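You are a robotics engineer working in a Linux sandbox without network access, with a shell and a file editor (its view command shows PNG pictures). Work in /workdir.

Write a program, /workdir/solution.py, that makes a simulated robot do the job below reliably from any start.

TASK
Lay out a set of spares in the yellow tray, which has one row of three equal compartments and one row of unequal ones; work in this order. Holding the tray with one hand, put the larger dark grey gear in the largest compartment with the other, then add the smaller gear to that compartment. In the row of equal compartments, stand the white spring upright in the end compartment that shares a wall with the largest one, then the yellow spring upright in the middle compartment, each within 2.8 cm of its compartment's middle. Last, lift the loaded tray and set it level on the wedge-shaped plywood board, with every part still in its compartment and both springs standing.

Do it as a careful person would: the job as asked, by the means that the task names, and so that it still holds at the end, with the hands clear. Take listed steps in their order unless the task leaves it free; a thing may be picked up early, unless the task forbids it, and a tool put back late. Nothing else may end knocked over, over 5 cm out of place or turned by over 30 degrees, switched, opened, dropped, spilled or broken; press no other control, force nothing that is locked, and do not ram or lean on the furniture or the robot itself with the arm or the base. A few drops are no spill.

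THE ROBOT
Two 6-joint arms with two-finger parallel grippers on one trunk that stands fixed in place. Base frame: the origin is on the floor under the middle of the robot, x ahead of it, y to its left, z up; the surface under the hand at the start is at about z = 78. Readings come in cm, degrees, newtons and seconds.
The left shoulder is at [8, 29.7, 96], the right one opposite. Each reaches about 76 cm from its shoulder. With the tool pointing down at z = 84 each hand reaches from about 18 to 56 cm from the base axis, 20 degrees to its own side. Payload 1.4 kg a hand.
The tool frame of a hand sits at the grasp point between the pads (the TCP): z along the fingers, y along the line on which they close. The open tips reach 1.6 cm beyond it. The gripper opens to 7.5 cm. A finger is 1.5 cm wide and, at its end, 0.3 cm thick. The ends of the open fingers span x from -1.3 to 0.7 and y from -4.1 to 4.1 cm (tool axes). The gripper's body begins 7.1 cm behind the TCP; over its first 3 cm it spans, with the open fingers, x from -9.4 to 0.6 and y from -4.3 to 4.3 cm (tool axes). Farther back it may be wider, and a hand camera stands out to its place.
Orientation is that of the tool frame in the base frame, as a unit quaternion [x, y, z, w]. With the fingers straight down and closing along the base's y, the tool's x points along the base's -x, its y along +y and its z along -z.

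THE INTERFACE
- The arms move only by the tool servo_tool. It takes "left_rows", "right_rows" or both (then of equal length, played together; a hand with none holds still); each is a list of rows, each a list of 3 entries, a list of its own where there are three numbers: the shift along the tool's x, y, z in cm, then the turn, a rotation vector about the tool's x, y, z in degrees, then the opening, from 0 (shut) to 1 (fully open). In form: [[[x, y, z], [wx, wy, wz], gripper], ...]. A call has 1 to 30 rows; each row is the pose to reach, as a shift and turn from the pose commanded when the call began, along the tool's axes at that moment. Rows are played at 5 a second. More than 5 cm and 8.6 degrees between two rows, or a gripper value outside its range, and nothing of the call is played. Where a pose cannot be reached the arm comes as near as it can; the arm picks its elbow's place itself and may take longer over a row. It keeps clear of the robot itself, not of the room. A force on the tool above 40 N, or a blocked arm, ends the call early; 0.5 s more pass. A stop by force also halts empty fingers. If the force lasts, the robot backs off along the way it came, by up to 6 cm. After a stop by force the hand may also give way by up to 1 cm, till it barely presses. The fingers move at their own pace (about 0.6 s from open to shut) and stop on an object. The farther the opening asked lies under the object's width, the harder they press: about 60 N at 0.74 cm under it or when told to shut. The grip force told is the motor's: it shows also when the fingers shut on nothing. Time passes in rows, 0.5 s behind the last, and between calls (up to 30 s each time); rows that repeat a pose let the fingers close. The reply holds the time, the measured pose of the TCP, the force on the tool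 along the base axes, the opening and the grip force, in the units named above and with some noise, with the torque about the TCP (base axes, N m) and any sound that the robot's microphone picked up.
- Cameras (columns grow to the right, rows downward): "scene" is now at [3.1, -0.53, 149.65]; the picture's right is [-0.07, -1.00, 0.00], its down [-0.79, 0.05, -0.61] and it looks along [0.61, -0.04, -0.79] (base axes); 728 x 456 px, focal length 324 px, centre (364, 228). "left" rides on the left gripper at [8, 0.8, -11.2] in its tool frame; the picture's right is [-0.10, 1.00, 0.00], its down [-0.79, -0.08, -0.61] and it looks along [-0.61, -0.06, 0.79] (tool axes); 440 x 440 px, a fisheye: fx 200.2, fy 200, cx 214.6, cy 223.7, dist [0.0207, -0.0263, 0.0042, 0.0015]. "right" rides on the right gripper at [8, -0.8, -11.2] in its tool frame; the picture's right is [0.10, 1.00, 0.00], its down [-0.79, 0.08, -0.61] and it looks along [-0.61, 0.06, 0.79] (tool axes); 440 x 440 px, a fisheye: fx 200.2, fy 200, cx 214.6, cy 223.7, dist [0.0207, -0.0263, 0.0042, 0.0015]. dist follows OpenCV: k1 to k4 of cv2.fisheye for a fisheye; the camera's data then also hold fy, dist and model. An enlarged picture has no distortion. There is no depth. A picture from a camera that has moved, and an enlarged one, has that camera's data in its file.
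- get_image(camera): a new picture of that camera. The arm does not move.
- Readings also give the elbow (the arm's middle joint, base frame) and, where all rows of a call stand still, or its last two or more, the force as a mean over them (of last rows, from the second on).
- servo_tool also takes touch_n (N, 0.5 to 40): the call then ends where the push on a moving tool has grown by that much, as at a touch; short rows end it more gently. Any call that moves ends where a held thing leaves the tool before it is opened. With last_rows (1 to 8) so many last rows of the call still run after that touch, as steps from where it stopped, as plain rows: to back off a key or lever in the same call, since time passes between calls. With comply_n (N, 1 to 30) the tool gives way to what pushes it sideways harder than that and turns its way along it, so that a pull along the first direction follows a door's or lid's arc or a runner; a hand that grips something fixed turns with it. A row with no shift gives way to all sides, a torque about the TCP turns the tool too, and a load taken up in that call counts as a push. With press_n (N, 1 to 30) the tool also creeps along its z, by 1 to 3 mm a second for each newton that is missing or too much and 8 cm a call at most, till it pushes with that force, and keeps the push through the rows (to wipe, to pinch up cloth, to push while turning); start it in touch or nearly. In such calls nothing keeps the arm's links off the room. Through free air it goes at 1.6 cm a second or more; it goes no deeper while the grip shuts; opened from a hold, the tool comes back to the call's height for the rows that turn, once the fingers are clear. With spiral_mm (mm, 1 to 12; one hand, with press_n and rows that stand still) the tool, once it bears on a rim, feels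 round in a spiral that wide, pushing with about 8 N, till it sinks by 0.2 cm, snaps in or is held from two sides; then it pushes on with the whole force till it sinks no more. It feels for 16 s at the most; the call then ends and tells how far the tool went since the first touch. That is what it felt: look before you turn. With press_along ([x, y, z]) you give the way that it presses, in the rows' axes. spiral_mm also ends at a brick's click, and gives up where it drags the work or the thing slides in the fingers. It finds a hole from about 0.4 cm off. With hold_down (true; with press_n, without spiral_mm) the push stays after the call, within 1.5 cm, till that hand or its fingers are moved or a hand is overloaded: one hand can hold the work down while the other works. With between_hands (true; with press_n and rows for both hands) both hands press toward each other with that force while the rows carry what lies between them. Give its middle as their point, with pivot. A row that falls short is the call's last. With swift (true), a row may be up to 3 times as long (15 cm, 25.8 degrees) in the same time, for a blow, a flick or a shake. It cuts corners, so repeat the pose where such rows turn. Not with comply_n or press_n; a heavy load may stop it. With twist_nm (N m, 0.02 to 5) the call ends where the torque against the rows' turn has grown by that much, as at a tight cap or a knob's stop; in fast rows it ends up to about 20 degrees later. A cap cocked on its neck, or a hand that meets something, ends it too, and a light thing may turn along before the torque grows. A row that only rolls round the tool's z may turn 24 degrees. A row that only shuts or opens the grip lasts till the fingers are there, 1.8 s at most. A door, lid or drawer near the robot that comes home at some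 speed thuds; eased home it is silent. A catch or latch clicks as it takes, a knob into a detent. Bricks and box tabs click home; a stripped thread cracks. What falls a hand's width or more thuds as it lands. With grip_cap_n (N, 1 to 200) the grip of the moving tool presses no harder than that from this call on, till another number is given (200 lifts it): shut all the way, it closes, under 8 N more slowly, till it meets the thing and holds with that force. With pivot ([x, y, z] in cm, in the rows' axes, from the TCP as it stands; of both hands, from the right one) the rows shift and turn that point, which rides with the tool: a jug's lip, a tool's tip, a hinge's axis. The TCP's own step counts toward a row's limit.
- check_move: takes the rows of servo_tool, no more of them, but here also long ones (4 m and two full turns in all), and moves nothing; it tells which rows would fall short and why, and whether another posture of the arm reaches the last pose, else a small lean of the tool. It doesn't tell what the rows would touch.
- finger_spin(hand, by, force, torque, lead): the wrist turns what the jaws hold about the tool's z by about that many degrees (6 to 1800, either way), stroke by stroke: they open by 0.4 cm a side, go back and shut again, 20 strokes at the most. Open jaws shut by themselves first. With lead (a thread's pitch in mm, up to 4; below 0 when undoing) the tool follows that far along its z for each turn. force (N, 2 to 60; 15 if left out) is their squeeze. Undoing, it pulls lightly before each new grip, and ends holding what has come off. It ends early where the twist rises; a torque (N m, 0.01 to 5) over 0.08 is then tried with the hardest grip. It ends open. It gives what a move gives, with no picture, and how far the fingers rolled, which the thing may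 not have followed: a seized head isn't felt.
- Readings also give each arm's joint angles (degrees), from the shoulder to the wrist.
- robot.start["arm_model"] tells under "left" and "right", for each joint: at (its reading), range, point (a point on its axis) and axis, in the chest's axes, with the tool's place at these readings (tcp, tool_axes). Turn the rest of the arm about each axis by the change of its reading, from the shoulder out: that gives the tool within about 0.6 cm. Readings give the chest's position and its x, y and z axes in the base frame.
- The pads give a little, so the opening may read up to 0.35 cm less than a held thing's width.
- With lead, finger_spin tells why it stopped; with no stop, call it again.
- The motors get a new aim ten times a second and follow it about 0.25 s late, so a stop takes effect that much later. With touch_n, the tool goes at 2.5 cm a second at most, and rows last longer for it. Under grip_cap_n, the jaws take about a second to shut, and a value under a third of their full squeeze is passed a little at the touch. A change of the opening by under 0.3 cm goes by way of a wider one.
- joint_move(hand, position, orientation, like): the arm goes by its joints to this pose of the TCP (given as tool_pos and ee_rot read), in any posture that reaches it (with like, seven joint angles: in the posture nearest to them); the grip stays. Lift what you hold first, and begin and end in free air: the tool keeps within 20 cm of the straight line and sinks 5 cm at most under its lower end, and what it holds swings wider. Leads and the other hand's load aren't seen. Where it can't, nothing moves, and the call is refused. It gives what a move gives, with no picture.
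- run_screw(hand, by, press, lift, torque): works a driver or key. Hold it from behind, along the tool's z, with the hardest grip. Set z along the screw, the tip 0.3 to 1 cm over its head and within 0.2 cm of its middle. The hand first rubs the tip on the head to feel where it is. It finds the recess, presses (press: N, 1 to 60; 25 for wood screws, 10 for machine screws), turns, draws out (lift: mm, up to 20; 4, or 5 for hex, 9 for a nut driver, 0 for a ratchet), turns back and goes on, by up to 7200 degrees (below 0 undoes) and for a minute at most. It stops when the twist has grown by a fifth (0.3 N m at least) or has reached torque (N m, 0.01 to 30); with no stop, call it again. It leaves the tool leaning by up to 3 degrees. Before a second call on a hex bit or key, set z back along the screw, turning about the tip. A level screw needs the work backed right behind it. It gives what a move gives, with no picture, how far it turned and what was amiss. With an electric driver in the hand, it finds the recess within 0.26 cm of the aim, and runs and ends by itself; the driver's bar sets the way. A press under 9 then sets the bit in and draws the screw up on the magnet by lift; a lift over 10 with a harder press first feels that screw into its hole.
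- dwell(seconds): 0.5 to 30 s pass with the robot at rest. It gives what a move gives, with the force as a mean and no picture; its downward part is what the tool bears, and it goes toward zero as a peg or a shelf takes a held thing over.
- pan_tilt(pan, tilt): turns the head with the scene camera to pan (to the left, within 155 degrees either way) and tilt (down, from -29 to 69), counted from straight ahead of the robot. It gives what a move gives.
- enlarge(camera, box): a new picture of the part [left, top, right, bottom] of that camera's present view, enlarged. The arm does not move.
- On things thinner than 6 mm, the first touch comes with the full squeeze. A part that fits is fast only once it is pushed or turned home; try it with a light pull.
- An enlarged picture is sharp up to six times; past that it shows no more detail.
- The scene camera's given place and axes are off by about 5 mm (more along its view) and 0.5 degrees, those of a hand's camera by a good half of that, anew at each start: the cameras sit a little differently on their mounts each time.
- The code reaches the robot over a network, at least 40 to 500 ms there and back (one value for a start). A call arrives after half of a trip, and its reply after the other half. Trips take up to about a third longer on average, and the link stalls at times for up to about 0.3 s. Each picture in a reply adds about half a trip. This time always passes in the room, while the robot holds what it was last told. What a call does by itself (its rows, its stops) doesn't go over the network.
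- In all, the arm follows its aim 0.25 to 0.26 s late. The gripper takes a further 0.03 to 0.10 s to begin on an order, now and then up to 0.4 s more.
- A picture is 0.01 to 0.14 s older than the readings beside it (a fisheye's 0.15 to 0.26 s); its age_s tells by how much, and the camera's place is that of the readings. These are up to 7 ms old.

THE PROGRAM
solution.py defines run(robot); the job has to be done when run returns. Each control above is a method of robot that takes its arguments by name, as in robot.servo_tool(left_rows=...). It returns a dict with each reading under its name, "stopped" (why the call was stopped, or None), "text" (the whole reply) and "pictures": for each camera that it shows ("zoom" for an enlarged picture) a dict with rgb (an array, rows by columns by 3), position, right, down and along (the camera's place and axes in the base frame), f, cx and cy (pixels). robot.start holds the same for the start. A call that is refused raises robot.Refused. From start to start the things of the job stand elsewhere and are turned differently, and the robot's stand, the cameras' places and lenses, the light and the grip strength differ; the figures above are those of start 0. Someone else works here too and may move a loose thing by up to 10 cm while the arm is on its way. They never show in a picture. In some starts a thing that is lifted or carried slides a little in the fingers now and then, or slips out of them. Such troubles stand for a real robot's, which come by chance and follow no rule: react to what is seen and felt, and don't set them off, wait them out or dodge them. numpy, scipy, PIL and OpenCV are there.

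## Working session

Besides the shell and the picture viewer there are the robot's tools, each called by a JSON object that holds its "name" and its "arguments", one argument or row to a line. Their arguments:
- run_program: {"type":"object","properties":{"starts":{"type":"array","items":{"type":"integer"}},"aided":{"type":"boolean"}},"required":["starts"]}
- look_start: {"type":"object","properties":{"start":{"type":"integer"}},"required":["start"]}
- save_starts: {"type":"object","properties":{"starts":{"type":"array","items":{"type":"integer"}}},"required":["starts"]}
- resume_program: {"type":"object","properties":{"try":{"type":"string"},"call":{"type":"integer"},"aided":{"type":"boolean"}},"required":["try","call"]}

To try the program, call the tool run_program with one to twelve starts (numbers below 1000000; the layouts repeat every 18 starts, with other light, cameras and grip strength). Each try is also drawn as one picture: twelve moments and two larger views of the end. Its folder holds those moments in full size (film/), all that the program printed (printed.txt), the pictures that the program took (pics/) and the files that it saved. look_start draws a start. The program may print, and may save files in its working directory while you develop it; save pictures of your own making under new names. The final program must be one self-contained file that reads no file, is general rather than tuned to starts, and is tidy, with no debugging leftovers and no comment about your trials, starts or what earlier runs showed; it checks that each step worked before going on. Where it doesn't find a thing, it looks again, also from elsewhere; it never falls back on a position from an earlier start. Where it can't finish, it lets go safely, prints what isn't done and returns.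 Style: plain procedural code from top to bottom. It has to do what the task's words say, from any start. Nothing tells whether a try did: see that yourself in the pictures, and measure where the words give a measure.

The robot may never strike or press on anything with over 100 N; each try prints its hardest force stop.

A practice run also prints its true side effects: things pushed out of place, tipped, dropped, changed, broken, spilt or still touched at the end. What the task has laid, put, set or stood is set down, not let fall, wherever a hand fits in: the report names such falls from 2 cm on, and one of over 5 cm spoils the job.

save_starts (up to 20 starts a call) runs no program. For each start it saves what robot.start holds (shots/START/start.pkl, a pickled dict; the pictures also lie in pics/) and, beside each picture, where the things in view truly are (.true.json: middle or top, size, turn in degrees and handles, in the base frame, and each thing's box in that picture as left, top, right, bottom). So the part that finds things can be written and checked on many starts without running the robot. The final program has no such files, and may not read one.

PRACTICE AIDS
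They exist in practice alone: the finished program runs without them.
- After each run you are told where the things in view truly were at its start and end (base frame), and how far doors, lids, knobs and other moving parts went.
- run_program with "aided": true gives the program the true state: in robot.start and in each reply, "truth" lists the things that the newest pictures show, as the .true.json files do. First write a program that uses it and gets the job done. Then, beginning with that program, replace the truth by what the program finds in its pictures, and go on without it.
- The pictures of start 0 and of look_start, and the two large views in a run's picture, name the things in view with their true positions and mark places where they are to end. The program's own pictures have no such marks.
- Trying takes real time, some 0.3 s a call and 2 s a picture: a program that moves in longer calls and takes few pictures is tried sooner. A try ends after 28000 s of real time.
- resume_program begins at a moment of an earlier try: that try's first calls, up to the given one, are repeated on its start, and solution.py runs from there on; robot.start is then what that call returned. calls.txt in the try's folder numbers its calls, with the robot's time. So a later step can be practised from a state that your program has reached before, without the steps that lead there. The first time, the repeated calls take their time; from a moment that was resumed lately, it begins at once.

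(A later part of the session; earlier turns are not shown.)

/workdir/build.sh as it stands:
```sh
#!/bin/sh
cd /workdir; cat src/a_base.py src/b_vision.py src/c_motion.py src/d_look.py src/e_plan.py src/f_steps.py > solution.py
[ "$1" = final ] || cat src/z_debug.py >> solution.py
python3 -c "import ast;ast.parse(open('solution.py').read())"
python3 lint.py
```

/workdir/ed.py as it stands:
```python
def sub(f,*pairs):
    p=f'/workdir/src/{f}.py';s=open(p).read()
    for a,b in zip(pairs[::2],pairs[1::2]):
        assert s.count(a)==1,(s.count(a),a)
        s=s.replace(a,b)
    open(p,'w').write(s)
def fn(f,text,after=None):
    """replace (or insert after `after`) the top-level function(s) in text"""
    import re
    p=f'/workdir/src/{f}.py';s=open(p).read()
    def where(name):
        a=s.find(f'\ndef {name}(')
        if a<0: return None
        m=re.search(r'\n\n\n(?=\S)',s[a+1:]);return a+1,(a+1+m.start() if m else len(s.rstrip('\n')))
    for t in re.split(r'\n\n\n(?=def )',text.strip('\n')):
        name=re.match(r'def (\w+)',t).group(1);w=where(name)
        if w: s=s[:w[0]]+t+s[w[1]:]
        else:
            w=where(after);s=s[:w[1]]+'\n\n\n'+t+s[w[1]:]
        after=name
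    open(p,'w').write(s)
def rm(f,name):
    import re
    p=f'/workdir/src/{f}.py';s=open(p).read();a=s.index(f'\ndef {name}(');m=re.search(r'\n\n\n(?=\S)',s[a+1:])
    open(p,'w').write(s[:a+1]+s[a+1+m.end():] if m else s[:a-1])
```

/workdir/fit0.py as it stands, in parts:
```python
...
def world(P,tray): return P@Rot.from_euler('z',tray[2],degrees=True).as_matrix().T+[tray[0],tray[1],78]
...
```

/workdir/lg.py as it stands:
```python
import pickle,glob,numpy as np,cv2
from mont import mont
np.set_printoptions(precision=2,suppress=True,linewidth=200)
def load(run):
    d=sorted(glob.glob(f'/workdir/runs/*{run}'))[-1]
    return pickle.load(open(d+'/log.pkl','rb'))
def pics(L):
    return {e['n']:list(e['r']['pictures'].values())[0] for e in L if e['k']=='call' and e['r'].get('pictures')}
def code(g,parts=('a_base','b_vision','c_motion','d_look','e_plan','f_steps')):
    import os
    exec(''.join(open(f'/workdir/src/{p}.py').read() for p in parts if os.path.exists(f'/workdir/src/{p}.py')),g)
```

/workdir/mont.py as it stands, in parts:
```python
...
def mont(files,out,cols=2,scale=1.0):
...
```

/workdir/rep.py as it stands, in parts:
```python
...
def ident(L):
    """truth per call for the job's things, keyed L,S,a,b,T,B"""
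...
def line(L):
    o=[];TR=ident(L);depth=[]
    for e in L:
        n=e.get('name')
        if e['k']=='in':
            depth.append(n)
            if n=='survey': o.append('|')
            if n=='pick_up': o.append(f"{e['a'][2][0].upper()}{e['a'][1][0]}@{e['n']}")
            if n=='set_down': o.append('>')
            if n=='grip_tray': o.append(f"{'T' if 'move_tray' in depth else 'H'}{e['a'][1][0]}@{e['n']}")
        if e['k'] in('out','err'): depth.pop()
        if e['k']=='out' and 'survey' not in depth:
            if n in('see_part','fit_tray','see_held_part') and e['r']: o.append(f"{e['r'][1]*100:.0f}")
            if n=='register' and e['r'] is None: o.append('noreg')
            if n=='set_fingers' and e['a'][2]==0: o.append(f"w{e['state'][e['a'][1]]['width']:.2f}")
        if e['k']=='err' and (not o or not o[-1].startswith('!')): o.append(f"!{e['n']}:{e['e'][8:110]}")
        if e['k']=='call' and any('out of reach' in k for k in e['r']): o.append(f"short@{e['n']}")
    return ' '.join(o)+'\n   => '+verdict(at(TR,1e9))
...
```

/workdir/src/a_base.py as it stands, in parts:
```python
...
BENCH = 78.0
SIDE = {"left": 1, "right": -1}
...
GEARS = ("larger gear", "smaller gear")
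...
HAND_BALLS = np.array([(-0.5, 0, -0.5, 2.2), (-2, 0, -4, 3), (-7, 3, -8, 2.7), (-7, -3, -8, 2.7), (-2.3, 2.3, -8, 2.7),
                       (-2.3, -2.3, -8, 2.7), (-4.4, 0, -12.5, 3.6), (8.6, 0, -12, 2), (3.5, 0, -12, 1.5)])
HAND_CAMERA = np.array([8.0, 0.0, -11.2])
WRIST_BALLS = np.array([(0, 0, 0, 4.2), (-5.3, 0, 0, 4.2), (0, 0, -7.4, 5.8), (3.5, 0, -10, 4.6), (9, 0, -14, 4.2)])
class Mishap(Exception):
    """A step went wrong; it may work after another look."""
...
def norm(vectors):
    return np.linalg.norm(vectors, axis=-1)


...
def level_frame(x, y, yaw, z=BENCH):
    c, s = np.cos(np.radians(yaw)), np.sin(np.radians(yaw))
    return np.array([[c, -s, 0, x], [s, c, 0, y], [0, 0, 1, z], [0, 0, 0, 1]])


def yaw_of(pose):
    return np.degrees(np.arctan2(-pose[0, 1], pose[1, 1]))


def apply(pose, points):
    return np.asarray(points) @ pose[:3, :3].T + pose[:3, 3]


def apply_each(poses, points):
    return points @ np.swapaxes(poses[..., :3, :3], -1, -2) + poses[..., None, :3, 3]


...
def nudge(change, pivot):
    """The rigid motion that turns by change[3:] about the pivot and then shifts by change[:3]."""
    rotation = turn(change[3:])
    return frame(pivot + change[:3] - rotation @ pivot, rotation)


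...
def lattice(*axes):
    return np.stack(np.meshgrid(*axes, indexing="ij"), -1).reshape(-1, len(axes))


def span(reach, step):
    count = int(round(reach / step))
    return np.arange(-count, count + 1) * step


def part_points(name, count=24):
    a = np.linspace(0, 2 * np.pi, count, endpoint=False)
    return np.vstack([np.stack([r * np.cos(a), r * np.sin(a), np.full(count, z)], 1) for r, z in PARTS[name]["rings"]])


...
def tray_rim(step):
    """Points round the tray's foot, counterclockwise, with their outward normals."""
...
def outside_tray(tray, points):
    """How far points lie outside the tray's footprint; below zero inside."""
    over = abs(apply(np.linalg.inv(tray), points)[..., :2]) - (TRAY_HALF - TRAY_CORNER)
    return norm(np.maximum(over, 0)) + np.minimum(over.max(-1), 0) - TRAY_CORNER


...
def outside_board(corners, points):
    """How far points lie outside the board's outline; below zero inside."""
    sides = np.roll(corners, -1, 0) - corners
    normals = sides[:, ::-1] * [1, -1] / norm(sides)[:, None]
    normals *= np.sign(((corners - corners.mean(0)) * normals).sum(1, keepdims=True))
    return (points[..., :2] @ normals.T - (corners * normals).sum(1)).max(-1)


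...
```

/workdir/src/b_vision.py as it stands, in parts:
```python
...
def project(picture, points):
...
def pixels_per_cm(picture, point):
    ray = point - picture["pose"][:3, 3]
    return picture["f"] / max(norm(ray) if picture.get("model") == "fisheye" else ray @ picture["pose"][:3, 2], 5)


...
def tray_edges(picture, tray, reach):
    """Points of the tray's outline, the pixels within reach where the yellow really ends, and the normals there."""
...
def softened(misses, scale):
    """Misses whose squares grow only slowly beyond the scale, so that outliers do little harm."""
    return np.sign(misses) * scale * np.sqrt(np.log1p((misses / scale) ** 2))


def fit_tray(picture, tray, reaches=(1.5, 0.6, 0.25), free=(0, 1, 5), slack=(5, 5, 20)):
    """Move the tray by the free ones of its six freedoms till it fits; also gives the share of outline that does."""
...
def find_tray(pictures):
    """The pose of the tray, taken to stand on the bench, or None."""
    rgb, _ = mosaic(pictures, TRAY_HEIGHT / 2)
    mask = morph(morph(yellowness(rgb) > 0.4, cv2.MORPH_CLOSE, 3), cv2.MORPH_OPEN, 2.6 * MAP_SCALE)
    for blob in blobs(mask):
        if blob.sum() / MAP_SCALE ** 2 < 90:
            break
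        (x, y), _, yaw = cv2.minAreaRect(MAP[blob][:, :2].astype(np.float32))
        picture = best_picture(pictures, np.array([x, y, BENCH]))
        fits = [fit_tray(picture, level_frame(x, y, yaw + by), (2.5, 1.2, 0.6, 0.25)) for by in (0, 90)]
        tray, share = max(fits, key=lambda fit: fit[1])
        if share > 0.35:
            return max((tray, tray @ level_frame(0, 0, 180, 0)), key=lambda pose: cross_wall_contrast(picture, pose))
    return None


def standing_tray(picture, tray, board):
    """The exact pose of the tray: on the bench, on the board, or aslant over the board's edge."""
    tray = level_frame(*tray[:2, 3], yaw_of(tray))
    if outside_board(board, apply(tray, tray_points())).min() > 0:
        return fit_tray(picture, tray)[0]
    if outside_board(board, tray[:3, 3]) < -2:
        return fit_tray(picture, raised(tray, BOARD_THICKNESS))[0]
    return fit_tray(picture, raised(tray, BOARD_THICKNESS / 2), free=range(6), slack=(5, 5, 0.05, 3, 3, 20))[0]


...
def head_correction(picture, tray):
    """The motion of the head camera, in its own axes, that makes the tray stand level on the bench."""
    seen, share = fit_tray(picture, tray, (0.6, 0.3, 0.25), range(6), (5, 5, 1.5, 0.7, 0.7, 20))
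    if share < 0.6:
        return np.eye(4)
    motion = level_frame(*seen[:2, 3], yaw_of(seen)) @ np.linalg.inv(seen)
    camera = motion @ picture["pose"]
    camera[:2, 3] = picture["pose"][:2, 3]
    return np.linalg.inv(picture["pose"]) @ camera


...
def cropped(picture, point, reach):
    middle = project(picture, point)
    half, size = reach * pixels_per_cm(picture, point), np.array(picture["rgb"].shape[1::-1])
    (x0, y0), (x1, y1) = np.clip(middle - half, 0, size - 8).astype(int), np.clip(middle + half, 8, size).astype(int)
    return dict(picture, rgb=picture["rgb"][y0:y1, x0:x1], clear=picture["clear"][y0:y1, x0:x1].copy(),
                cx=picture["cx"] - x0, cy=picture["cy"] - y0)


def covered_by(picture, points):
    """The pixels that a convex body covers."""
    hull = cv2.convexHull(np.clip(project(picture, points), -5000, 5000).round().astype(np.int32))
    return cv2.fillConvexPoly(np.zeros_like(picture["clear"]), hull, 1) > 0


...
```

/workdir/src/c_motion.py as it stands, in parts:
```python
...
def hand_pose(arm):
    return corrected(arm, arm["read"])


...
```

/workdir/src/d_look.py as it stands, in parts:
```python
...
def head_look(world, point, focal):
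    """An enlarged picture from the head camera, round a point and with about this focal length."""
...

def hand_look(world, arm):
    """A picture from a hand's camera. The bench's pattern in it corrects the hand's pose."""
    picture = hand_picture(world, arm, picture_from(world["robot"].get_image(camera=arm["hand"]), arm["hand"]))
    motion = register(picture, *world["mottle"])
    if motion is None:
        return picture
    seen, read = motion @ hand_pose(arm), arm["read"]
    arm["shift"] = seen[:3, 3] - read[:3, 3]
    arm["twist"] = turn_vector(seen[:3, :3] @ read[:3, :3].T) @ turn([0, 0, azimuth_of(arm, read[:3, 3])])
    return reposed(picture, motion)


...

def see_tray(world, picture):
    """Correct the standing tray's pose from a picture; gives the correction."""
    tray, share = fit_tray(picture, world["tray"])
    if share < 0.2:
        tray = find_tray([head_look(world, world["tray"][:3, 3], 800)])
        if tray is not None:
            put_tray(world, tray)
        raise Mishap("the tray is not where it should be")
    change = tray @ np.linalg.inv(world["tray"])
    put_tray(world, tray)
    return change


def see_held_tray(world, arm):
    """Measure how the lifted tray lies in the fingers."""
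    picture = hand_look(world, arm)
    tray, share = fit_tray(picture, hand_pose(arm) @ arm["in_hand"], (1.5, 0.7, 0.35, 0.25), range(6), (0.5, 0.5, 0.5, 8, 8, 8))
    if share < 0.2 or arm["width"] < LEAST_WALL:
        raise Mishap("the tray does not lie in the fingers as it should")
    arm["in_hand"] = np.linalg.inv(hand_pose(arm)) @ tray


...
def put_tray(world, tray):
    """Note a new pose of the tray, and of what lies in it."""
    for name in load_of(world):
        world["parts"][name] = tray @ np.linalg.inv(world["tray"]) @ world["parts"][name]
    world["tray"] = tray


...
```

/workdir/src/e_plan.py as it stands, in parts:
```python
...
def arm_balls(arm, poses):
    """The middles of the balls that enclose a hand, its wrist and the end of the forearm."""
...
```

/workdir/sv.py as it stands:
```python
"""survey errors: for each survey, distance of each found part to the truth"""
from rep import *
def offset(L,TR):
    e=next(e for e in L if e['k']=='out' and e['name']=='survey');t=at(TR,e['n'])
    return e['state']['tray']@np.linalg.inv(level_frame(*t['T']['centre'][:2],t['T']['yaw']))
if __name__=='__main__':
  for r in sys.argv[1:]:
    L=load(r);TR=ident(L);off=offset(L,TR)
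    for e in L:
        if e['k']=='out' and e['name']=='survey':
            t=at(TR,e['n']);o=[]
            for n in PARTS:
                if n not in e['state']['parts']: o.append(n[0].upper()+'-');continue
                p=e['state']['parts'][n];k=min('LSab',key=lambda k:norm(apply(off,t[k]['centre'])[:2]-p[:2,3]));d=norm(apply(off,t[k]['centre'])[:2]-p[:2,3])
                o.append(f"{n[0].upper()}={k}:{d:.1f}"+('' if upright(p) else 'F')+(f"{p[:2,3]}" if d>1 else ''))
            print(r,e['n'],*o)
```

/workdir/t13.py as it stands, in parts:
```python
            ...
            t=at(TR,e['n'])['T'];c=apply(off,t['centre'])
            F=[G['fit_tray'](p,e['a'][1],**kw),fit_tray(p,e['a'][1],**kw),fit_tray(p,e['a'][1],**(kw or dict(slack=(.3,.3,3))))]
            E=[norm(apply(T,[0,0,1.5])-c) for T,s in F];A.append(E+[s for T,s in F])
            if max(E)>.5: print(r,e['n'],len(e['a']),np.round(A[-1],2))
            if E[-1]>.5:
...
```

View /workdir/v/a.png

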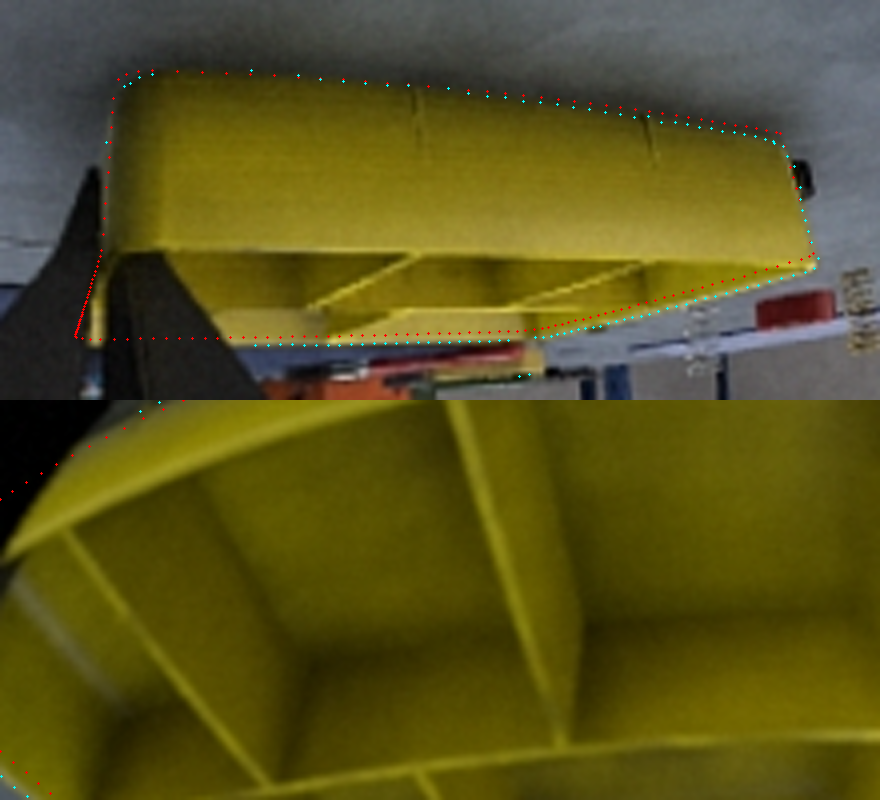

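```bash
cd /workdir && python3 - <<'E'
from ed import *
fn('b_vision','''def fit_tray(picture, guess, slack=(5, 5, 0, 0, 0, 20), reaches=(1.5, 0.7, 0.35, 0.25)):
    """Shift and turn the tray, by about as much as the slack allows, till it fits; also gives the share that does."""
    def posed(trial):
        return nudge(trial * slack, guess[:3, 3]) @ guess

    def misses(trial):
        return ((project(picture, apply(posed(trial), points)) - pixels) * across).sum(1) / scale

    scale, change = pixels_per_cm(picture, guess[:3, 3]), np.zeros(6)
    for reach in reaches:
        points, pixels, across = tray_edges(picture, posed(change), reach)
        if len(points) < 12:
            return guess, 0.0
        change = least_squares(lambda trial: np.r_[softened(misses(trial), reach / 4), 0.12 * trial], change).x
    return posed(change), (abs(misses(change)) < 0.1).sum() / len(tray_rim(0.4)[0])''')
sub('b_vision',"fit_tray(picture, level_frame(x, y, yaw + by), (2.5, 1.2, 0.6, 0.25))","fit_tray(picture, level_frame(x, y, yaw + by), reaches=(2.5, 1.2, 0.6, 0.25))",
"free=range(6), slack=(5, 5, 0.05, 3, 3, 20))","(5, 5, 0.1, 3, 3, 20))",
"fit_tray(picture, tray, (0.6, 0.3, 0.25), range(6), (5, 5, 1.5, 0.7, 0.7, 20))","fit_tray(picture, tray, (5, 5, 1.5, 0.8, 0.8, 20), (0.6, 0.3, 0.25))")
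sub('d_look',"(1.5, 0.7, 0.35, 0.25), range(6), (0.5, 0.5, 0.5, 8, 8, 8))","(0.5, 0.5, 0.5, 8, 8, 8))")
s=open('t13.py').read()
s=s.replace("fit_tray(p,e['a'][1],**kw),fit_tray(p,e['a'][1],**(kw or dict(slack=(.3,.3,3))))","fit_tray(p,e['a'][1],(.5,.5,.5,8,8,8) if kw else (1,1,.3,1.5,1.5,8)),fit_tray(p,e['a'][1],(.5,.5,1,12,12,12) if kw else (.5,.5,.04,.7,.7,4))").replace("max(E)>.5","max(E[1:])>.42")
open('t13.py','w').write(s)
E
python3 t13.py runs/009* runs/010*
```

```text
009_start0 85 2 [0.26 0.21 0.46 0.29 0.7  0.66]
009_start0 105 2 [0.18 0.28 0.42 0.35 0.74 0.74]
009_start16 42 2 [0.42 0.03 0.5  0.36 0.75 0.74]
009_start3 62 2 [0.33 0.24 0.69 0.37 0.71 0.65]
009_start3 106 2 [0.17 0.25 0.47 0.39 0.73 0.74]
009_start3 133 2 [0.18 0.25 0.45 0.39 0.69 0.69]
009_start3 185 2 [0.23 0.2  0.56 0.34 0.72 0.7 ]
009_start3 212 2 [0.31 0.21 0.59 0.32 0.71 0.7 ]
010_start1 194 2 [0.35 0.14 0.47 0.36 0.72 0.7 ]
010_start2 31 5 [0.47 0.47 0.47 0.6  0.6  0.6 ]
010_start5 124 2 [0.29 0.24 0.52 0.34 0.75 0.76]
158 [0.19 0.16 0.16 0.61 0.83 0.81] [0.01 0.03 0.03 0.28 0.51 0.52]
```

```bash
cd /workdir && python3 - <<'E'
from ed import *
fn('d_look','''def see_tray(world, picture):
    """Correct the standing tray's pose from a hand picture; gives the correction."""
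    seen, share = fit_tray(picture, world["tray"], (1, 1, 0.3, 1.5, 1.5, 8))
    if share < 0.3:
        seen = find_tray([head_look(world, world["tray"][:3, 3], 800)])
        if seen is not None:
            put_tray(world, seen)
        raise Mishap("the tray is not where it should be")
    change = level_frame(*seen[:2, 3], yaw_of(seen), world["tray"][2, 3]) @ np.linalg.inv(world["tray"])
    put_tray(world, change @ world["tray"])
    return change''')
sub('d_look','if share < 0.2 or','if share < 0.3 or')
E
./build.sh
```

```text
(no output)
```

{"name": "run_program", "arguments": {
  "starts": [8,9,10,11],
  "aided": true
}}

```text
start 8: the program ran to its end; ended at 331 s after 176 calls; force stops 0; side effects: none; picture: runs/012_start8/film.png
truly, at the start (base frame, cm): pinion gear middle [37.4, -0.7, 78.7], turned 151.0 degrees; parts tray middle [51.2, 10.2, 79.5], turned -153.0 degrees; parts tray large compartment top [46.3, 11.2, 78.2], turned -153.0 degrees; pinion gear middle [44.8, 27.1, 78.7], turned 115.0 degrees; shock spring middle [45.4, 31.5, 80.2], turned 16.0 degrees; parts tray top [51.2, 10.2, 78.4], turned -153.0 degrees; shock spring middle [39.4, 41.8, 80.2], turned -63.0 degrees; plywood offcut middle [43.3, -20.2, 78.4], turned -135.0 degrees; insulating tape middle [46.0, 47.2, 78.9], turned -90.0 degrees
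truly, at the end (base frame, cm): pinion gear middle [44.1, -15.5, 79.9], turned -126.0 degrees; parts tray middle [42.6, -20.7, 80.3], turned 131.0 degrees; parts tray large compartment top [42.5, -15.6, 79.0], turned 131.0 degrees; pinion gear middle [40.7, -13.8, 79.9], turned 134.0 degrees; shock spring middle [36.7, -18.8, 81.4], turned -6.0 degrees; parts tray top [42.6, -20.7, 79.2], turned 131.0 degrees; shock spring middle [40.9, -23.1, 81.4], turned -101.0 degrees; plywood offcut middle [43.3, -20.2, 78.4], turned -135.0 degrees; insulating tape middle [46.0, 47.2, 78.9], turned -90.0 degrees; marker pen middle [42.0, -88.0, 78.9], turned -70.0 degrees
truly, parts that move: motor fan rotor turns from 0 (shut) to 360 (open) degrees: 0 at the start, 0 to 0 on the way, 0 at the end; rear left body pad turns from -12 (shut) to 12 (open) degrees: -0 at the start, -0 to -0 on the way, -0 at the end; front left steering knuckle turns from -18 (shut) to 18 (open) degrees: 0 at the start, 0 to 0 on the way, 0 at the end; rear left wheel hub turns from 0 (shut) to 360 (open) degrees: 0 at the start, 0 to 0 on the way, 0 at the end; front left wheel hub turns from 0 (shut) to 360 (open) degrees: -0 at the start, -0 to -0 on the way, -0 at the end
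Done: the loaded tray stands on the board.

start 9: the program ran to its end; ended at 410 s after 230 calls; force stops 1, the hardest at 40 N; side effects: none; picture: runs/012_start9/film.png
truly, at the start (base frame, cm): pinion gear middle [63.2, -12.6, 78.7], turned 128.0 degrees; parts tray middle [57.3, 7.1, 79.5], turned 154.0 degrees; parts tray large compartment top [55.2, 11.7, 78.2], turned 154.0 degrees; pinion gear middle [57.8, 22.7, 78.7], turned 109.0 degrees; shock spring middle [53.8, 32.3, 80.2], turned 122.0 degrees; parts tray top [57.3, 7.1, 78.4], turned 154.0 degrees; shock spring middle [43.7, 10.6, 80.2], turned -140.0 degrees; plywood offcut middle [55.5, -27.7, 78.4], turned 119.0 degrees; insulating tape middle [56.0, 39.4, 78.9], turned -90.0 degrees
truly, at the end (base frame, cm): pinion gear middle [60.8, -23.9, 79.9], turned 50.0 degrees; parts tray middle [55.1, -27.2, 80.3], turned 59.0 degrees; parts tray large compartment top [59.8, -25.5, 79.0], turned 59.0 degrees; pinion gear middle [59.8, -27.1, 79.9], turned 76.0 degrees; shock spring middle [55.0, -21.2, 81.4], turned 12.0 degrees; parts tray top [55.1, -27.2, 79.2], turned 59.0 degrees; shock spring middle [52.4, -25.7, 81.4], turned 132.0 degrees; plywood offcut middle [55.5, -27.7, 78.4], turned 119.0 degrees
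truly, parts that move: front left steering knuckle turns from -18 (shut) to 18 (open) degrees: 0 at the start, 0 to 0 on the way, 0 at the end; rear left body pad turns from -12 (shut) to 12 (open) degrees: -0 at the start, -0 to -0 on the way, -0 at the end; motor fan rotor turns from 0 (shut) to 360 (open) degrees: 0 at the start, 0 to 0 on the way, 0 at the end; left battery strap turns from 0 (shut) to 100 (open) degrees: -0 at the start, -0 to -0 on the way, -0 at the end; rear left wheel hub turns from 0 (shut) to 360 (open) degrees: 0 at the start, 0 to 0 on the way, 0 at the end; front left wheel hub turns from 0 (shut) to 360 (open) degrees: -0 at the start, -0 to -0 on the way, -0 at the end
Looking again, as the left hand was stopped: stopped in row 1 (left hand): the force on the tool passed its limit at 40 N (the readings are from after the stop); the commanded pose is now the measured one.
Done: the loaded tray stands on the board.

start 10: the program ran to its end; ended at 250 s after 120 calls; force stops 0; side effects: none; picture: runs/012_start10/film.png
truly, at the start (base frame, cm): pinion gear middle [34.6, 0.8, 78.7], turned -52.0 degrees; parts tray middle [49.5, 8.8, 79.5], turned 70.0 degrees; parts tray large compartment top [53.9, 11.3, 78.2], turned 70.0 degrees; pinion gear middle [56.0, 52.2, 78.7], turned -161.0 degrees; shock spring middle [44.3, 33.4, 80.2], turned 63.0 degrees; parts tray top [49.5, 8.8, 78.4], turned 70.0 degrees; shock spring middle [38.2, 33.5, 80.2], turned -30.0 degrees; plywood offcut middle [50.4, -12.9, 78.4], turned -70.0 degrees; insulating tape middle [46.0, 57.8, 78.9], turned -90.0 degrees
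truly, at the end (base frame, cm): pinion gear middle [34.6, 0.8, 78.7], turned -52.0 degrees; parts tray middle [49.5, 8.8, 79.5], turned 70.0 degrees; parts tray large compartment top [53.9, 11.3, 78.2], turned 70.0 degrees; pinion gear middle [56.0, 52.2, 78.7], turned -161.0 degrees; shock spring middle [44.3, 33.4, 80.2], turned 63.0 degrees; parts tray top [49.5, 8.8, 78.4], turned 70.0 degrees; shock spring middle [38.2, 33.5, 80.2], turned -30.0 degrees; plywood offcut middle [50.4, -12.9, 78.4], turned -70.0 degrees; insulating tape middle [46.0, 57.8, 78.9], turned -90.0 degrees; marker pen middle [42.0, -83.0, 78.9], turned -70.0 degrees
truly, parts that move: motor fan rotor turns from 0 (shut) to 360 (open) degrees: 0 at the start, 0 to 0 on the way, 0 at the end; rear left body pad turns from -12 (shut) to 12 (open) degrees: -0 at the start, -0 to -0 on the way, -0 at the end; front left steering knuckle turns from -18 (shut) to 18 (open) degrees: 0 at the start, 0 to 0 on the way, 0 at the end
Looking again, as the larger gear is not where it should be.
Looking again, as the larger gear is not where it should be.
Looking again, as the larger gear is not where it should be.
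Looking again, as the larger gear is not where it should be.
Looking again, as the larger gear is not where it should be.
Looking again, as the larger gear is not where it should be.
Looking again, as the larger gear is not where it should be.
Looking again, as the larger gear is not where it should be.
Not done: the larger gear is not in its place; the smaller gear is not in its place; the white spring is not in its place; the yellow spring is not in its place; the tray is not on the board

start 11: the program ran to its end; ended at 448 s after 259 calls; force stops 0; side effects: none; picture: runs/012_start11/film.png
truly, at the start (base frame, cm): pinion gear middle [39.7, -4.1, 78.7], turned -92.0 degrees; parts tray middle [59.0, 5.0, 79.5], turned -46.0 degrees; parts tray large compartment top [59.4, 0.0, 78.2], turned -46.0 degrees; pinion gear middle [57.9, 20.7, 78.7], turned -25.0 degrees; shock spring middle [54.7, 32.4, 80.2], turned 20.0 degrees; parts tray top [59.0, 5.0, 78.4], turned -46.0 degrees; shock spring middle [53.1, 28.2, 80.2], turned -140.0 degrees; plywood offcut middle [49.6, -28.1, 78.4], turned -119.0 degrees; insulating tape middle [51.0, 42.4, 78.9], turned -90.0 degrees
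truly, at the end (base frame, cm): pinion gear middle [40.2, -4.8, 78.7], turned -97.0 degrees; parts tray middle [48.1, 3.2, 79.5], turned 129.0 degrees; parts tray large compartment top [48.1, 8.3, 78.2], turned 129.0 degrees; pinion gear middle [57.9, 20.7, 78.7], turned -25.0 degrees; shock spring middle [54.7, 32.4, 80.2], turned 20.0 degrees; parts tray top [48.1, 3.2, 78.4], turned 129.0 degrees; shock spring middle [53.1, 28.2, 80.2], turned -140.0 degrees; plywood offcut middle [49.6, -28.1, 78.4], turned -119.0 degrees
truly, parts that move: front left wheel hub turns from 0 (shut) to 360 (open) degrees: -0 at the start, -0 to -0 on the way, -0 at the end; front left steering knuckle turns from -18 (shut) to 18 (open) degrees: 0 at the start, 0 to 0 on the way, 0 at the end; motor fan rotor turns from 0 (shut) to 360 (open) degrees: 0 at the start, 0 to 0 on the way, 0 at the end; front left body pad turns from -12 (shut) to 12 (open) degrees: -0 at the start, -0 to -0 on the way, -0 at the end; rear left wheel hub turns from 0 (shut) to 360 (open) degrees: 0 at the start, 0 to 0 on the way, 0 at the end
Looking again, as the fingers missed the tray's wall.
Looking again, as the left hand has no free way.
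Looking again, as the left hand has no free way.
Looking again, as the left hand has no free way.
Looking again, as the left hand was stopped: stopped in row 19 (left hand): the arm was blocked (arm near the other arm); the commanded pose is now the measured one.
Looking again, as the fingers missed the larger gear.
Looking again, as the fingers missed the tray's wall.
Looking again, as the fingers missed the larger gear.
Not done: the larger gear is not in its place; the smaller gear is not in its place; the white spring is not in its place; the yellow spring is not in its place; the tray is not on the board
```

```bash
cd /workdir && python3 rep.py 012; python3 sv.py 012_start10 012_start11 | cut -c1-100 | awk 'NR<3||NR>9'
```

```text
8 | Tl@18 81 71 w0.10 76 76 72 74 81 Hr@44 99 92 w0.20 77 Ll@56 98 95 w2.55 > 85 41 Sl@78 96 93 w1.77 > 69 82 Wl@102 94 95 w2.21 > 86 100 Yl@124 100 76 w2.28 > 88 73 Tr@145 94 91 w0.10 90 90 84 84 90 |
   => L(2.9,-4.5) S(6.5,-3.1) a(5.3,3.2) b(-0.7,2.9) T(0.8,-0.1,z2.3,t0)
9 | Tl@18 86 69 w0.13 83 81 78 76 82 Lr@41 98 94 w2.56 > noreg 98 Hr@63 99 77 w0.22 67 Ll@72 97 89 w2.56 > 65 73 Sl@94 96 91 !104:the left hand was stopped: stopped in row 1 (left hand): the force on the tool passed its limit at 40  | Hr@119 97 79 w0.22 67 Sl@129 96 91 w1.76 > 86 66 Wl@155 95 95 w2.02 > 83 98 Yl@179 97 92 w2.02 > 103 85 Tr@198 97 88 w0.10 88 92 91 95 101 |
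   => L(5.8,-3.2) S(2.5,-4.0) a(5.1,3.2) b(-0.1,3.1) T(0.6,0.1,z2.3,t0)
10 | Ll@18 0 !24:the larger gear is not where it should be') | Ll@32 0 !36:the larger gear is not where it should be') | Ll@44 0 !48:the larger gear is not where it should be') | Ll@56 0 !60:the larger gear is not where it should be') | Ll@68 0 !72:the larger gear is not where it should be') | Ll@80 0 !84:the larger gear is not where it should be') | Ll@92 0 !96:the larger gear is not where it should be') | Ll@104 97 0 !112:the larger gear is not where it should be') |
   => L(-12.6,11.3) S(43.0,8.7) a(21.3,13.3) b(19.3,19.1) T(-20.7,6.6,z1.5,t0)
11 | Tl@18 48 53 w0.12 58 56 55 49 49 Hr@44 58 63 w0.00 !55:the fingers missed the tray's wall") | Tl@63 82 67 w0.12 76 76 72 74 75 Hr@84 99 97 w0.22 74 Ll@96 !97:the left hand has no free way') | Hr@108 99 95 w0.22 74 Ll@118 !119:the left hand has no free way') | Hr@130 101 97 w0.22 75 Ll@140 !141:the left hand has no free way') | Hr@152 99 94 w0.22 70 Ll@161 !163:the left hand was stopped: stopped in row 19 (left hand): the arm was blocked (arm near the other arm) | Hr@175 101 96 w0.22 76 Ll@185 short@187 95 noreg 85 w0.00 !196:the fingers missed the larger gear') | Tl@210 47 42 w0.00 !219:the fingers missed the tray's wall") | Hr@227 103 96 w0.22 73 Ll@237 noreg 57 noreg 33 w0.00 !245:the fingers missed the larger gear') |
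   => L(-1.2,11.2) S(7.4,-18.6) a(18.5,-23.5) b(16.3,-19.6) T(-26.6,-16.5,z1.5,t0)
012_start10 8 L=L:0.1 S=S:0.3 W=a:0.2 Y=b:0.2
012_start10 32 L=L:0.1 S=S:0.3 W=a:0.2 Y=b:0.2
012_start11 8 L=L:30.9[38.82 -3.91] S=L:7.0[56.7  20.33] W=L:7.8[53.63 31.84] Y=L:3.4[51.99 27.7 ]
012_start11 63 L=L:30.9[38.82 -3.91] S=L:7.0[56.7  20.33] W=L:7.8[53.63 31.84] Y=L:3.4[51.99 27.7 ]
012_start11 108 L=L:30.9[38.82 -3.91] S=L:7.0[56.7  20.33] W=L:7.8[53.59 31.83] Y=L:3.4[51.99 27.7 ]
012_start11 130 L=L:30.9[38.82 -3.91] S=L:7.1[56.74 20.33] W=L:7.8[53.63 31.84] Y=L:3.4[51.99 27.7 ]
012_start11 152 L=L:30.9[38.82 -3.91] S=L:7.0[56.7  20.33] W=L:7.8[53.59 31.83] Y=L:3.4[51.99 27.7 ]
012_start11 175 L=L:30.9[38.82 -3.91] S=L:7.0[56.7  20.33] W=L:7.8[53.63 31.84] Y=L:3.4[51.99 27.7 ]
012_start11 210 L=L:30.7[39.28 -4.62] S=L:7.3[56.7  20.33] W=L:8.5[53.63 31.84] Y=L:4.1[51.99 27.7 ]
012_start11 227 L=L:30.7[39.28 -4.62] S=L:7.3[56.7  20.33] W=L:8.5[53.59 31.83] Y=L:4.0[51.95 27.66]
012_start11 259 L=L:30.7[39.28 -4.62] S=L:7.3[56.7  20.33] W=L:8.5[53.59 31.83] Y=L:4.1[51.99 27.7 ]
```

```bash
cd /workdir && cat > pv.py <<'E'
"""python3 pv.py run:n,n ... -> raw pictures"""
from rep import *
ims=[]
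for a in sys.argv[1:]:
    r,ns=a.split(':');P=pics(load(r))
    for n in ns.split(','):
        n=max(k for k in P if k<=int(n));im=P[n]['rgb'];h,w=im.shape[:2];im=cv2.resize(im[:,max(0,(w-h)//2):][:,:h],(330,330),interpolation=cv2.INTER_AREA);cv2.putText(im,f'{n}',(3,14),0,.5,(255,0,255),1);ims.append(im)
mont(ims,'v/a.png',min(4,len(ims)),1)
E
cat > cl.py <<'E'
"""python3 cl.py run a b : calls"""
from rep import *
L=load(sys.argv[1]);TR=ident(L);st=[]
for e in L:
    if e['k']=='in': st.append(e['name'])
    if e['k'] in('out','err'): st.pop()
    if e['k']=='call' and int(sys.argv[2])<=e['n']<=int(sys.argv[3]):
        r=e['r'];h=next((h for h in SIDE if f'{h}_rows' in e['kw'] or e['kw'].get('hand')==h),None)
        if h: print(e['n'],st[-1],h[0],len(e['kw'].get(f'{h}_rows',[])),np.round(r[f'{h}_tool_pos'],1),'F',np.round(r[f'{h}_ft_force']),'q',np.delete(np.round(r[f'{h}_joint angles']),2).astype(int),'w',r[f'{h}_gripper_width'],(r['stopped'] or '')[:30])
E
python3 pv.py 012_start10:23,24 012_start9:102 012_start11:8,194,195,210,243; python3 cl.py 012_start9 94 106; python3 cl.py 012_start9 129 140
```

```text
95 travel l 14 [56.9 22.9 83.3] F [-0. -1.  2.] q [ 7 37 95 10 88 -2] w 3.68 
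98 move l 8 [56.6 22.8 80.2] F [-3.  1.  6.] q [ 8 41 96  6 88 -3] w 3.65 
99 move l 5 [56.8 23.  80.2] F [-10.   1.   9.] q [ 7 41 96  6 88 -2] w 3.65 
102 move l 5 [56.8 22.9 80. ] F [-7. -0. 16.] q [ 8 41 96  6 88 -3] w 3.65 
103 move l 4 [56.8 23.  80. ] F [-11.   1.  18.] q [ 8 41 96  6 88 -2] w 3.65 
104 set_fingers l 3 [57.9 22.9 80.3] F [ 3. -1. -1.] q [ 7 42 96  3 88 -3] w 1.76 stopped in row 1 (left hand): 
105 set_fingers l 3 [57.9 22.9 80.3] F [ 2. -1.  0.] q [ 7 42 96  3 88 -3] w 2.78 
106 move l 9 [57.4 22.9 83.8] F [ 2. -0. -3.] q [ 7 38 93 11 88 -3] w 2.78 
130 swing l 0 [38.4 35.8 97.8] F [-3. -1. -3.] q [-10   3 102  55  90   0] w 2.78 
131 travel l 17 [57.6 22.8 83.1] F [ 2. -0.  1.] q [ 8 42 85 21 88 -3] w 3.68 
134 move l 8 [57.6 22.8 80.1] F [-4.  2.  5.] q [ 8 45 86 16 88 -3] w 3.68 
135 move l 4 [57.6 22.8 80.1] F [-4.  0.  7.] q [ 8 45 86 16 88 -3] w 3.68 
138 move l 4 [57.7 22.7 80.1] F [-8.  2. 10.] q [ 8 46 85 18 88 -2] w 3.68 
139 move l 4 [57.7 22.8 80. ] F [-4. -0. 15.] q [ 8 46 86 16 88 -3] w 3.65 
140 set_fingers l 3 [59.  22.6 80. ] F [-7.  0.  9.] q [ 8 46 86 12 88 -3] w 1.76 
```

View /workdir/v/a.png

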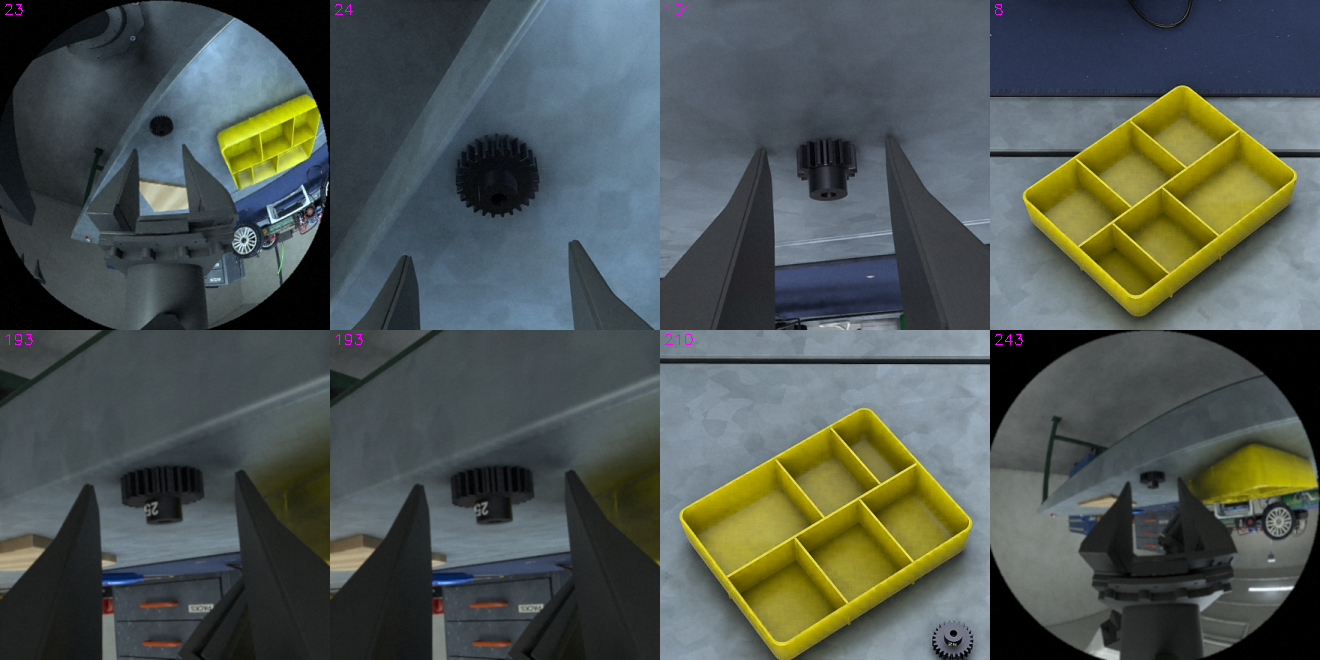

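```bash
cd /workdir && cat > t15.py <<'E'
from rep import *
from show import posed
L=load('012_start11');TR=ident(L)
for e in L:
    if e['k']=='out' and e['name'] in('fit_tray','find_tray') and e['n'] in(7,8,209,210):
        T=e['r'][0] if e['name']=='fit_tray' else e['r'];print(e['n'],e['name'],T[:2,3],round(yaw_of(T)),e['r'][1] if e['name']=='fit_tray' else '',(e['a'][1][:2,3],round(yaw_of(e['a'][1]))) if e['name']=='fit_tray' else '')
L=load('012_start10');e=next(e for e in L if e['k']=='out' and e['name']=='see_part' and e['n']==24);print([x['r'][1] for x in L if x['k']=='out' and x['name']=='fit_part' and x['n']==24])
p=cropped(posed(L,24),e['r'][0][:3,3],5.4);ins=covered_by(p,apply(e['r'][0],part_points(GEARS[0])));print(np.percentile(p['rgb'][ins],60,0),np.percentile(p['rgb'][...,0],70))
E
python3 t15.py; python3 cl.py 012_start11 158 163;python3 cl.py 012_start11 186 196
```

```text
7 fit_tray [60.06  5.15] 43 0.4930555555555556 (array([58.23,  4.97]), 43)
7 fit_tray [58.    4.97] 133 0.4722222222222222 (array([58.23,  4.97]), 133)
7 find_tray [60.06  5.15] -137  
8 fit_tray [59.97  5.15] -136 0.4305555555555556 (array([60.06,  5.15]), -137)
8 fit_tray [60.03  5.14] -136 0.4444444444444444 (array([60.06,  5.15]), -137)
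209 fit_tray [49.24  3.58] 36 0.5 (array([47.36,  3.64]), 36)
209 fit_tray [47.17  3.69] 126 0.5 (array([47.36,  3.64]), 126)
209 find_tray [49.24  3.58] -144  
210 fit_tray [49.23  3.58] -144 0.4930555555555556 (array([49.24,  3.58]), -144)
[0.9687342643737793]
[14. 18. 22.] 92.0
158 move r 4 [49.9 -4.5 80.8] F [-4. -2.  2.] q [ 28  38 103  -1  84  -4] w 2.01 
159 move r 4 [49.5 -4.4 80.4] F [ 4.  2. -0.] q [ 29  38 104  -3  84  -3] w 2.01 
160 set_fingers r 3 [49.4 -4.4 80.4] F [-0. -2.  1.] q [ 29  38 104  -3  84  -3] w 0.22 
162 swing l 0 [38.9 35.8 97.8] F [4. 1. 2.] q [-10   4 100  55  90   0] w 2.01 
163 travel l 22 [38.8  0.9 87.1] F [ 2. -2. -1.] q [ 42  18 116   6  94   7] w 4.43 stopped in row 19 (left hand):
186 swing l 0 [38.7 35.8 97.8] F [ 1.  1. -1.] q [-10   4 101  55  90   0] w 4.43 
187 travel l 22 [39.  -1.3 87. ] F [-4.  4.  1.] q [ 45  20 114   4  94   6] w 4.43 
190 move l 13 [39.5 -3.2 79.8] F [0. 1. 0.] q [ 45  32 118 -14  93   5] w 4.43 
191 move l 4 [38.9 -2.8 79.3] F [ 2. -2. -2.] q [ 46  32 118 -13  93   5] w 4.43 
194 move l 4 [38.8 -2.7 79.4] F [ 2. -3. -0.] q [ 46  32 119 -14  94   5] w 4.43 
195 move l 4 [38.4 -2.6 79.3] F [ 2. -1. -2.] q [ 46  32 120 -14  93   5] w 4.43 
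196 set_fingers l 3 [38.3 -2.5 79.3] F [ 2. -2. -1.] q [ 46  31 120 -14  93   4] w 0.0 
```

```bash
cd /workdir && cat > t16.py <<'E'
from rep import *
def bench_in_sight(world, poses):
    cameras = apply_each(poses, HAND_CAMERA[None])
    rays = lattice(span(30, 3), span(30, 3), [BENCH]) - cameras * [0, 0, 1]
    seen = (rays @ (poses[:, :3, :3] @ [[-0.61], [0], [0.79]]))[..., 0] > 0.47 * norm(rays)
    seen &= norm(rays[..., :2]) < 6 - 2.4 * rays[..., 2]
    points = cameras + rays
    depth=points[...,0]-world['edge']
    seen &= (depth>1.5)&(depth<32)&(outside_tray(world['tray'],points)>2)&(outside_board(world['board'],points)>1)
    return 9*seen.sum(1)
A=[]
for r in sys.argv[1:]:
    r=os.path.basename(r);L=load(r)
    for e in L:
        if e['k']=='in' and e['name']=='hand_look': s=e['state'];H=hand_pose(s[e['a'][1]])
        if e['k']=='out' and e['name']=='register': A.append((bench_in_sight(s,H[None])[0],e['r'] is not None,f"{r[1:3]}/{r[9:]}:{e['n']}"))
print(len(A),'fail',[(int(a),t) for a,ok,t in sorted(A) if not ok]);print('ok',[int(a) for a,ok,t in sorted(A) if ok][:30],np.median([a[0] for a in A]))
E
python3 t16.py runs/009* runs/010* runs/012*
```

```text
480 fail [(18, '12/11:192'), (18, '12/11:243'), (45, '10/2:73'), (45, '10/2:77'), (81, '12/11:240'), (99, '10/5:59'), (144, '12/9:58'), (207, '10/7:54'), (315, '10/6:69'), (801, '10/2:31')]
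ok [90, 99, 108, 126, 126, 126, 144, 144, 153, 153, 153, 153, 162, 162, 162, 162, 171, 171, 180, 180, 189, 189, 189, 198, 207, 207, 216, 216, 216, 216] 657.0
```

```bash
cd /workdir && cat off.py; cat > t17.py <<'E'
from rep import *
L=load('012_start11')
for e in L:
    if e['k']=='in' and e['name']=='clear_hands' and e['n']==163 or e['k']=='in' and e['name']=='hand_look' and e['n'] in(187,191,239,242):
        s=e['state'];l,r=s['left'],s['right']
        for f in (hand_pose,lambda a:a['read']):
            a,b=arm_balls(l,f(l)[None])[0],arm_balls(r,f(r)[None])[0];R=np.r_[HAND_BALLS[:,3],WRIST_BALLS[:,3]];D=cdist(a,b)-R-R[:,None];print(e['n'],D.min().round(2),np.unravel_index(D.argmin(),D.shape),end=' ')
        print(l['shift'],r['shift'])
    if e['k']=='out' and e['name']=='plan_transfer': print(e['n'],e['a'][2][0],round(e['r'][0],1),end='; ')
    if e['k']=='call' and e['n']==187: print({k:v for k,v in e['r'].items() if 'reach' in k})
E
python3 t17.py
```

```text
"""offline planning test with an ideal robot: python3 off.py seed layouts..."""
import os;os.environ['OMP_NUM_THREADS']='1';os.environ['OPENBLAS_NUM_THREADS']='1'
from lg import *;import json,sys,time
code(globals())
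EDGE={0:32,1:37,2:37,3:37,4:37,5:42,6:32,7:32,8:32}
def things(s):
    d={}
    for c in ['scene','left','right']:
        for t in json.load(open(f'shots/{s}/pics/000_{c}.true.json'))['things']:
            if 'centre' in t: d[t['name'],tuple(t['centre'])]=t
    return list(d.values())
BOARD=np.array([(-6.8,-11.8,0),(6.8,-5,0),(-.2,12.1,0),(-5.7,5.8,0)])
def make(s,seed):
    st=pickle.load(open(f'shots/{s}/start.pkl','rb'));T=things(s);rng=np.random.default_rng(seed*100+s)
    w=dict(parts={},**{h:new_arm(st,h) for h in SIDE})
    wh=[t['centre'][0] for t in T if t['name'].endswith('left wheel')];wr=[t['centre'][0] for t in T if 'wrench' in t['name']]
    w['edge']=EDGE.get(s) or (wh[0]-45.2 if wh else wr[0]-39 if wr else 32)
    cl=MAP[...,0]>w['edge']+33;sp=list(rng.permutation(SPRINGS))
    for t in T:
        c=t['centre']
        if t['name']=='parts tray': w['tray']=level_frame(*c[:2],t['yaw'])
        if 'plywood' in t['name']: w['board']=apply(level_frame(*c[:2],t['yaw']),BOARD)[:,:2]
        if 'tape' in t['name']: cl|=norm(MAP[...,:2]-c[:2]-[.6,.6])<3.8
        if 'gear' in t['name']: n=GEARS[t['size'][0]<2.3];w['parts'][n]=resting(n,[*c[:2],BENCH])
        if 'spring' in t['name']: n=str(sp.pop());w['parts'][n]=resting(n,[*c[:2],BENCH])
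    w['clutter']=distance_from(cl);note=''
    if seed:
        n=list(PARTS)[rng.integers(4)]
        for _ in range(99):
            p=w['parts'][n][:3,3]+turn([0,0,rng.uniform(0,360)])[:,0]*rng.uniform(5,10);p[2]=BENCH
            if room(w,p+[0,0,.5],[n])>2.5 and outside_tray(w['tray'],p)>2.5 and outside_board(w['board'],p)>2 and p[0]>w['edge']+2: break
        fall=n in SPRINGS and seed%2==0
        w['parts'][n]=resting(n,p,rng.uniform(0,360),90*fall);note=f'{n}{p[:2].round()}'+'L'*fall
    for h in SIDE: w[h].update(read=drawn_in(w[h],75*SIDE[h]),width=7.5,parked=True)
    return w,note
OUT=[]
def follow(w,arm,poses):
    j=joint_room(arm,np.array(poses)).min()
    if j<-3: OUT.append(f'!joint{j:.0f}')
    o=other_arm(w,arm)
    g=arm_gaps(arm,np.array(poses),o,o['read'][None]).min()
    if g<.5: OUT.append(f'!gap{g:.1f}')
    arm.update(read=poses[-1],parked=False)
    if not arm['holds']: arm['width']=arm['opening']
def swing(w,arm,az): arm.update(read=drawn_in(arm,az),parked=False)
def set_fingers(w,arm,o,force=0): arm.update(opening=o,width=o or 2)
def hand_look(w,arm): return None
def head_look(*a): return None
def see_held_tray(*a): return None
def look_at_part(*a): return None
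def refit_board(p,c): return c
def see_part(w,p,n,*a): return w['parts'][n],1
def see_tray(w,p): return np.eye(4)
tl=lambda p:np.degrees(np.arctan2(-p[2,0],-p[2,2]))
_mt=move_tray
def move_tray(w,arm,pinch,goal):
    OUT.append(f"T{arm['hand'][0]}({goal[0,3]:.0f},{goal[1,3]:.0f},{yaw_of(goal):.0f};{pinch[0,3]:.0f},{pinch[1,3]:.0f},t{tl(pinch):.0f})");_mt(w,arm,pinch,goal)
_lg=let_go
def let_go(w,arm,o):
    n=arm['holds']
    if n in PARTS:
        p=w['parts'][n][:3,3];r=room(w,apply(arm['read'],hand_points(o)),[n]).min();ot=other_arm(w,arm)
        OUT.append(f"{n[0].upper()}{arm['hand'][0]}[t{tl(arm['read']):.0f} "+(f"r{r:.1f}" if outside_tray(w['tray'],p)<0 else f"@{p[0]:.0f},{p[1]:.0f}")+(f" g{arm_gaps(arm,arm['read'][None],ot,ot['read'][None]).min():.0f}" if ot['holds'] else '')+"]")
    _lg(w,arm,o)
if __name__=='__main__':
  for s in map(int,sys.argv[2:]):
    w,note=make(s,int(sys.argv[1]));OUT.clear();t0=time.time()
    try:
        put_in_gears(w)
        for n in SPRINGS: stand_spring(w,n)
        deliver_tray(w)
    except Mishap as e: OUT.append('FAIL '+str(e))
    print(s,note,' '.join(OUT),f'{time.time()-t0:.0f}s',flush=True)
44 l 3.2; 44 s 0.1; 84 l 4.0; 84 s 0.1; 96 l 3.6; 108 l 3.8; 108 s 0.1; 118 l 3.3; 130 l 3.3; 130 s 0.1; 140 l 3.2; 152 l 2.9; 152 s 0.1; 161 l 2.9; 163 2.69 (np.int64(3), np.int64(11)) 163 2.39 (np.int64(3), np.int64(11)) [-1.   -0.69 -0.33] [-1.18 -0.32 -0.17]
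175 l 2.8; 175 s 0.1; 185 l 2.7; {'left hand out of reach, approached as far as the arm can': 'row 18 (row 18: the arm would meet the other arm; short by 1.3 cm and 2.0 degrees)'}
187 1.34 (np.int64(3), np.int64(11)) 187 0.95 (np.int64(3), np.int64(11)) [-1.   -0.69 -0.33] [-1.2  -0.28 -0.13]
191 2.08 (np.int64(2), np.int64(4)) 191 1.6 (np.int64(2), np.int64(4)) [-0.97 -0.29  0.27] [-1.2  -0.28 -0.13]
227 l 2.5; 227 s 0.1; 237 l 2.6; 239 2.48 (np.int64(3), np.int64(11)) 239 1.69 (np.int64(3), np.int64(9)) [-1.04 -0.28 -0.39] [-1.23 -0.28 -0.17]
242 3.22 (np.int64(2), np.int64(4)) 242 2.84 (np.int64(2), np.int64(4)) [-1.04 -0.28 -0.39] [-1.23 -0.28 -0.17]
```

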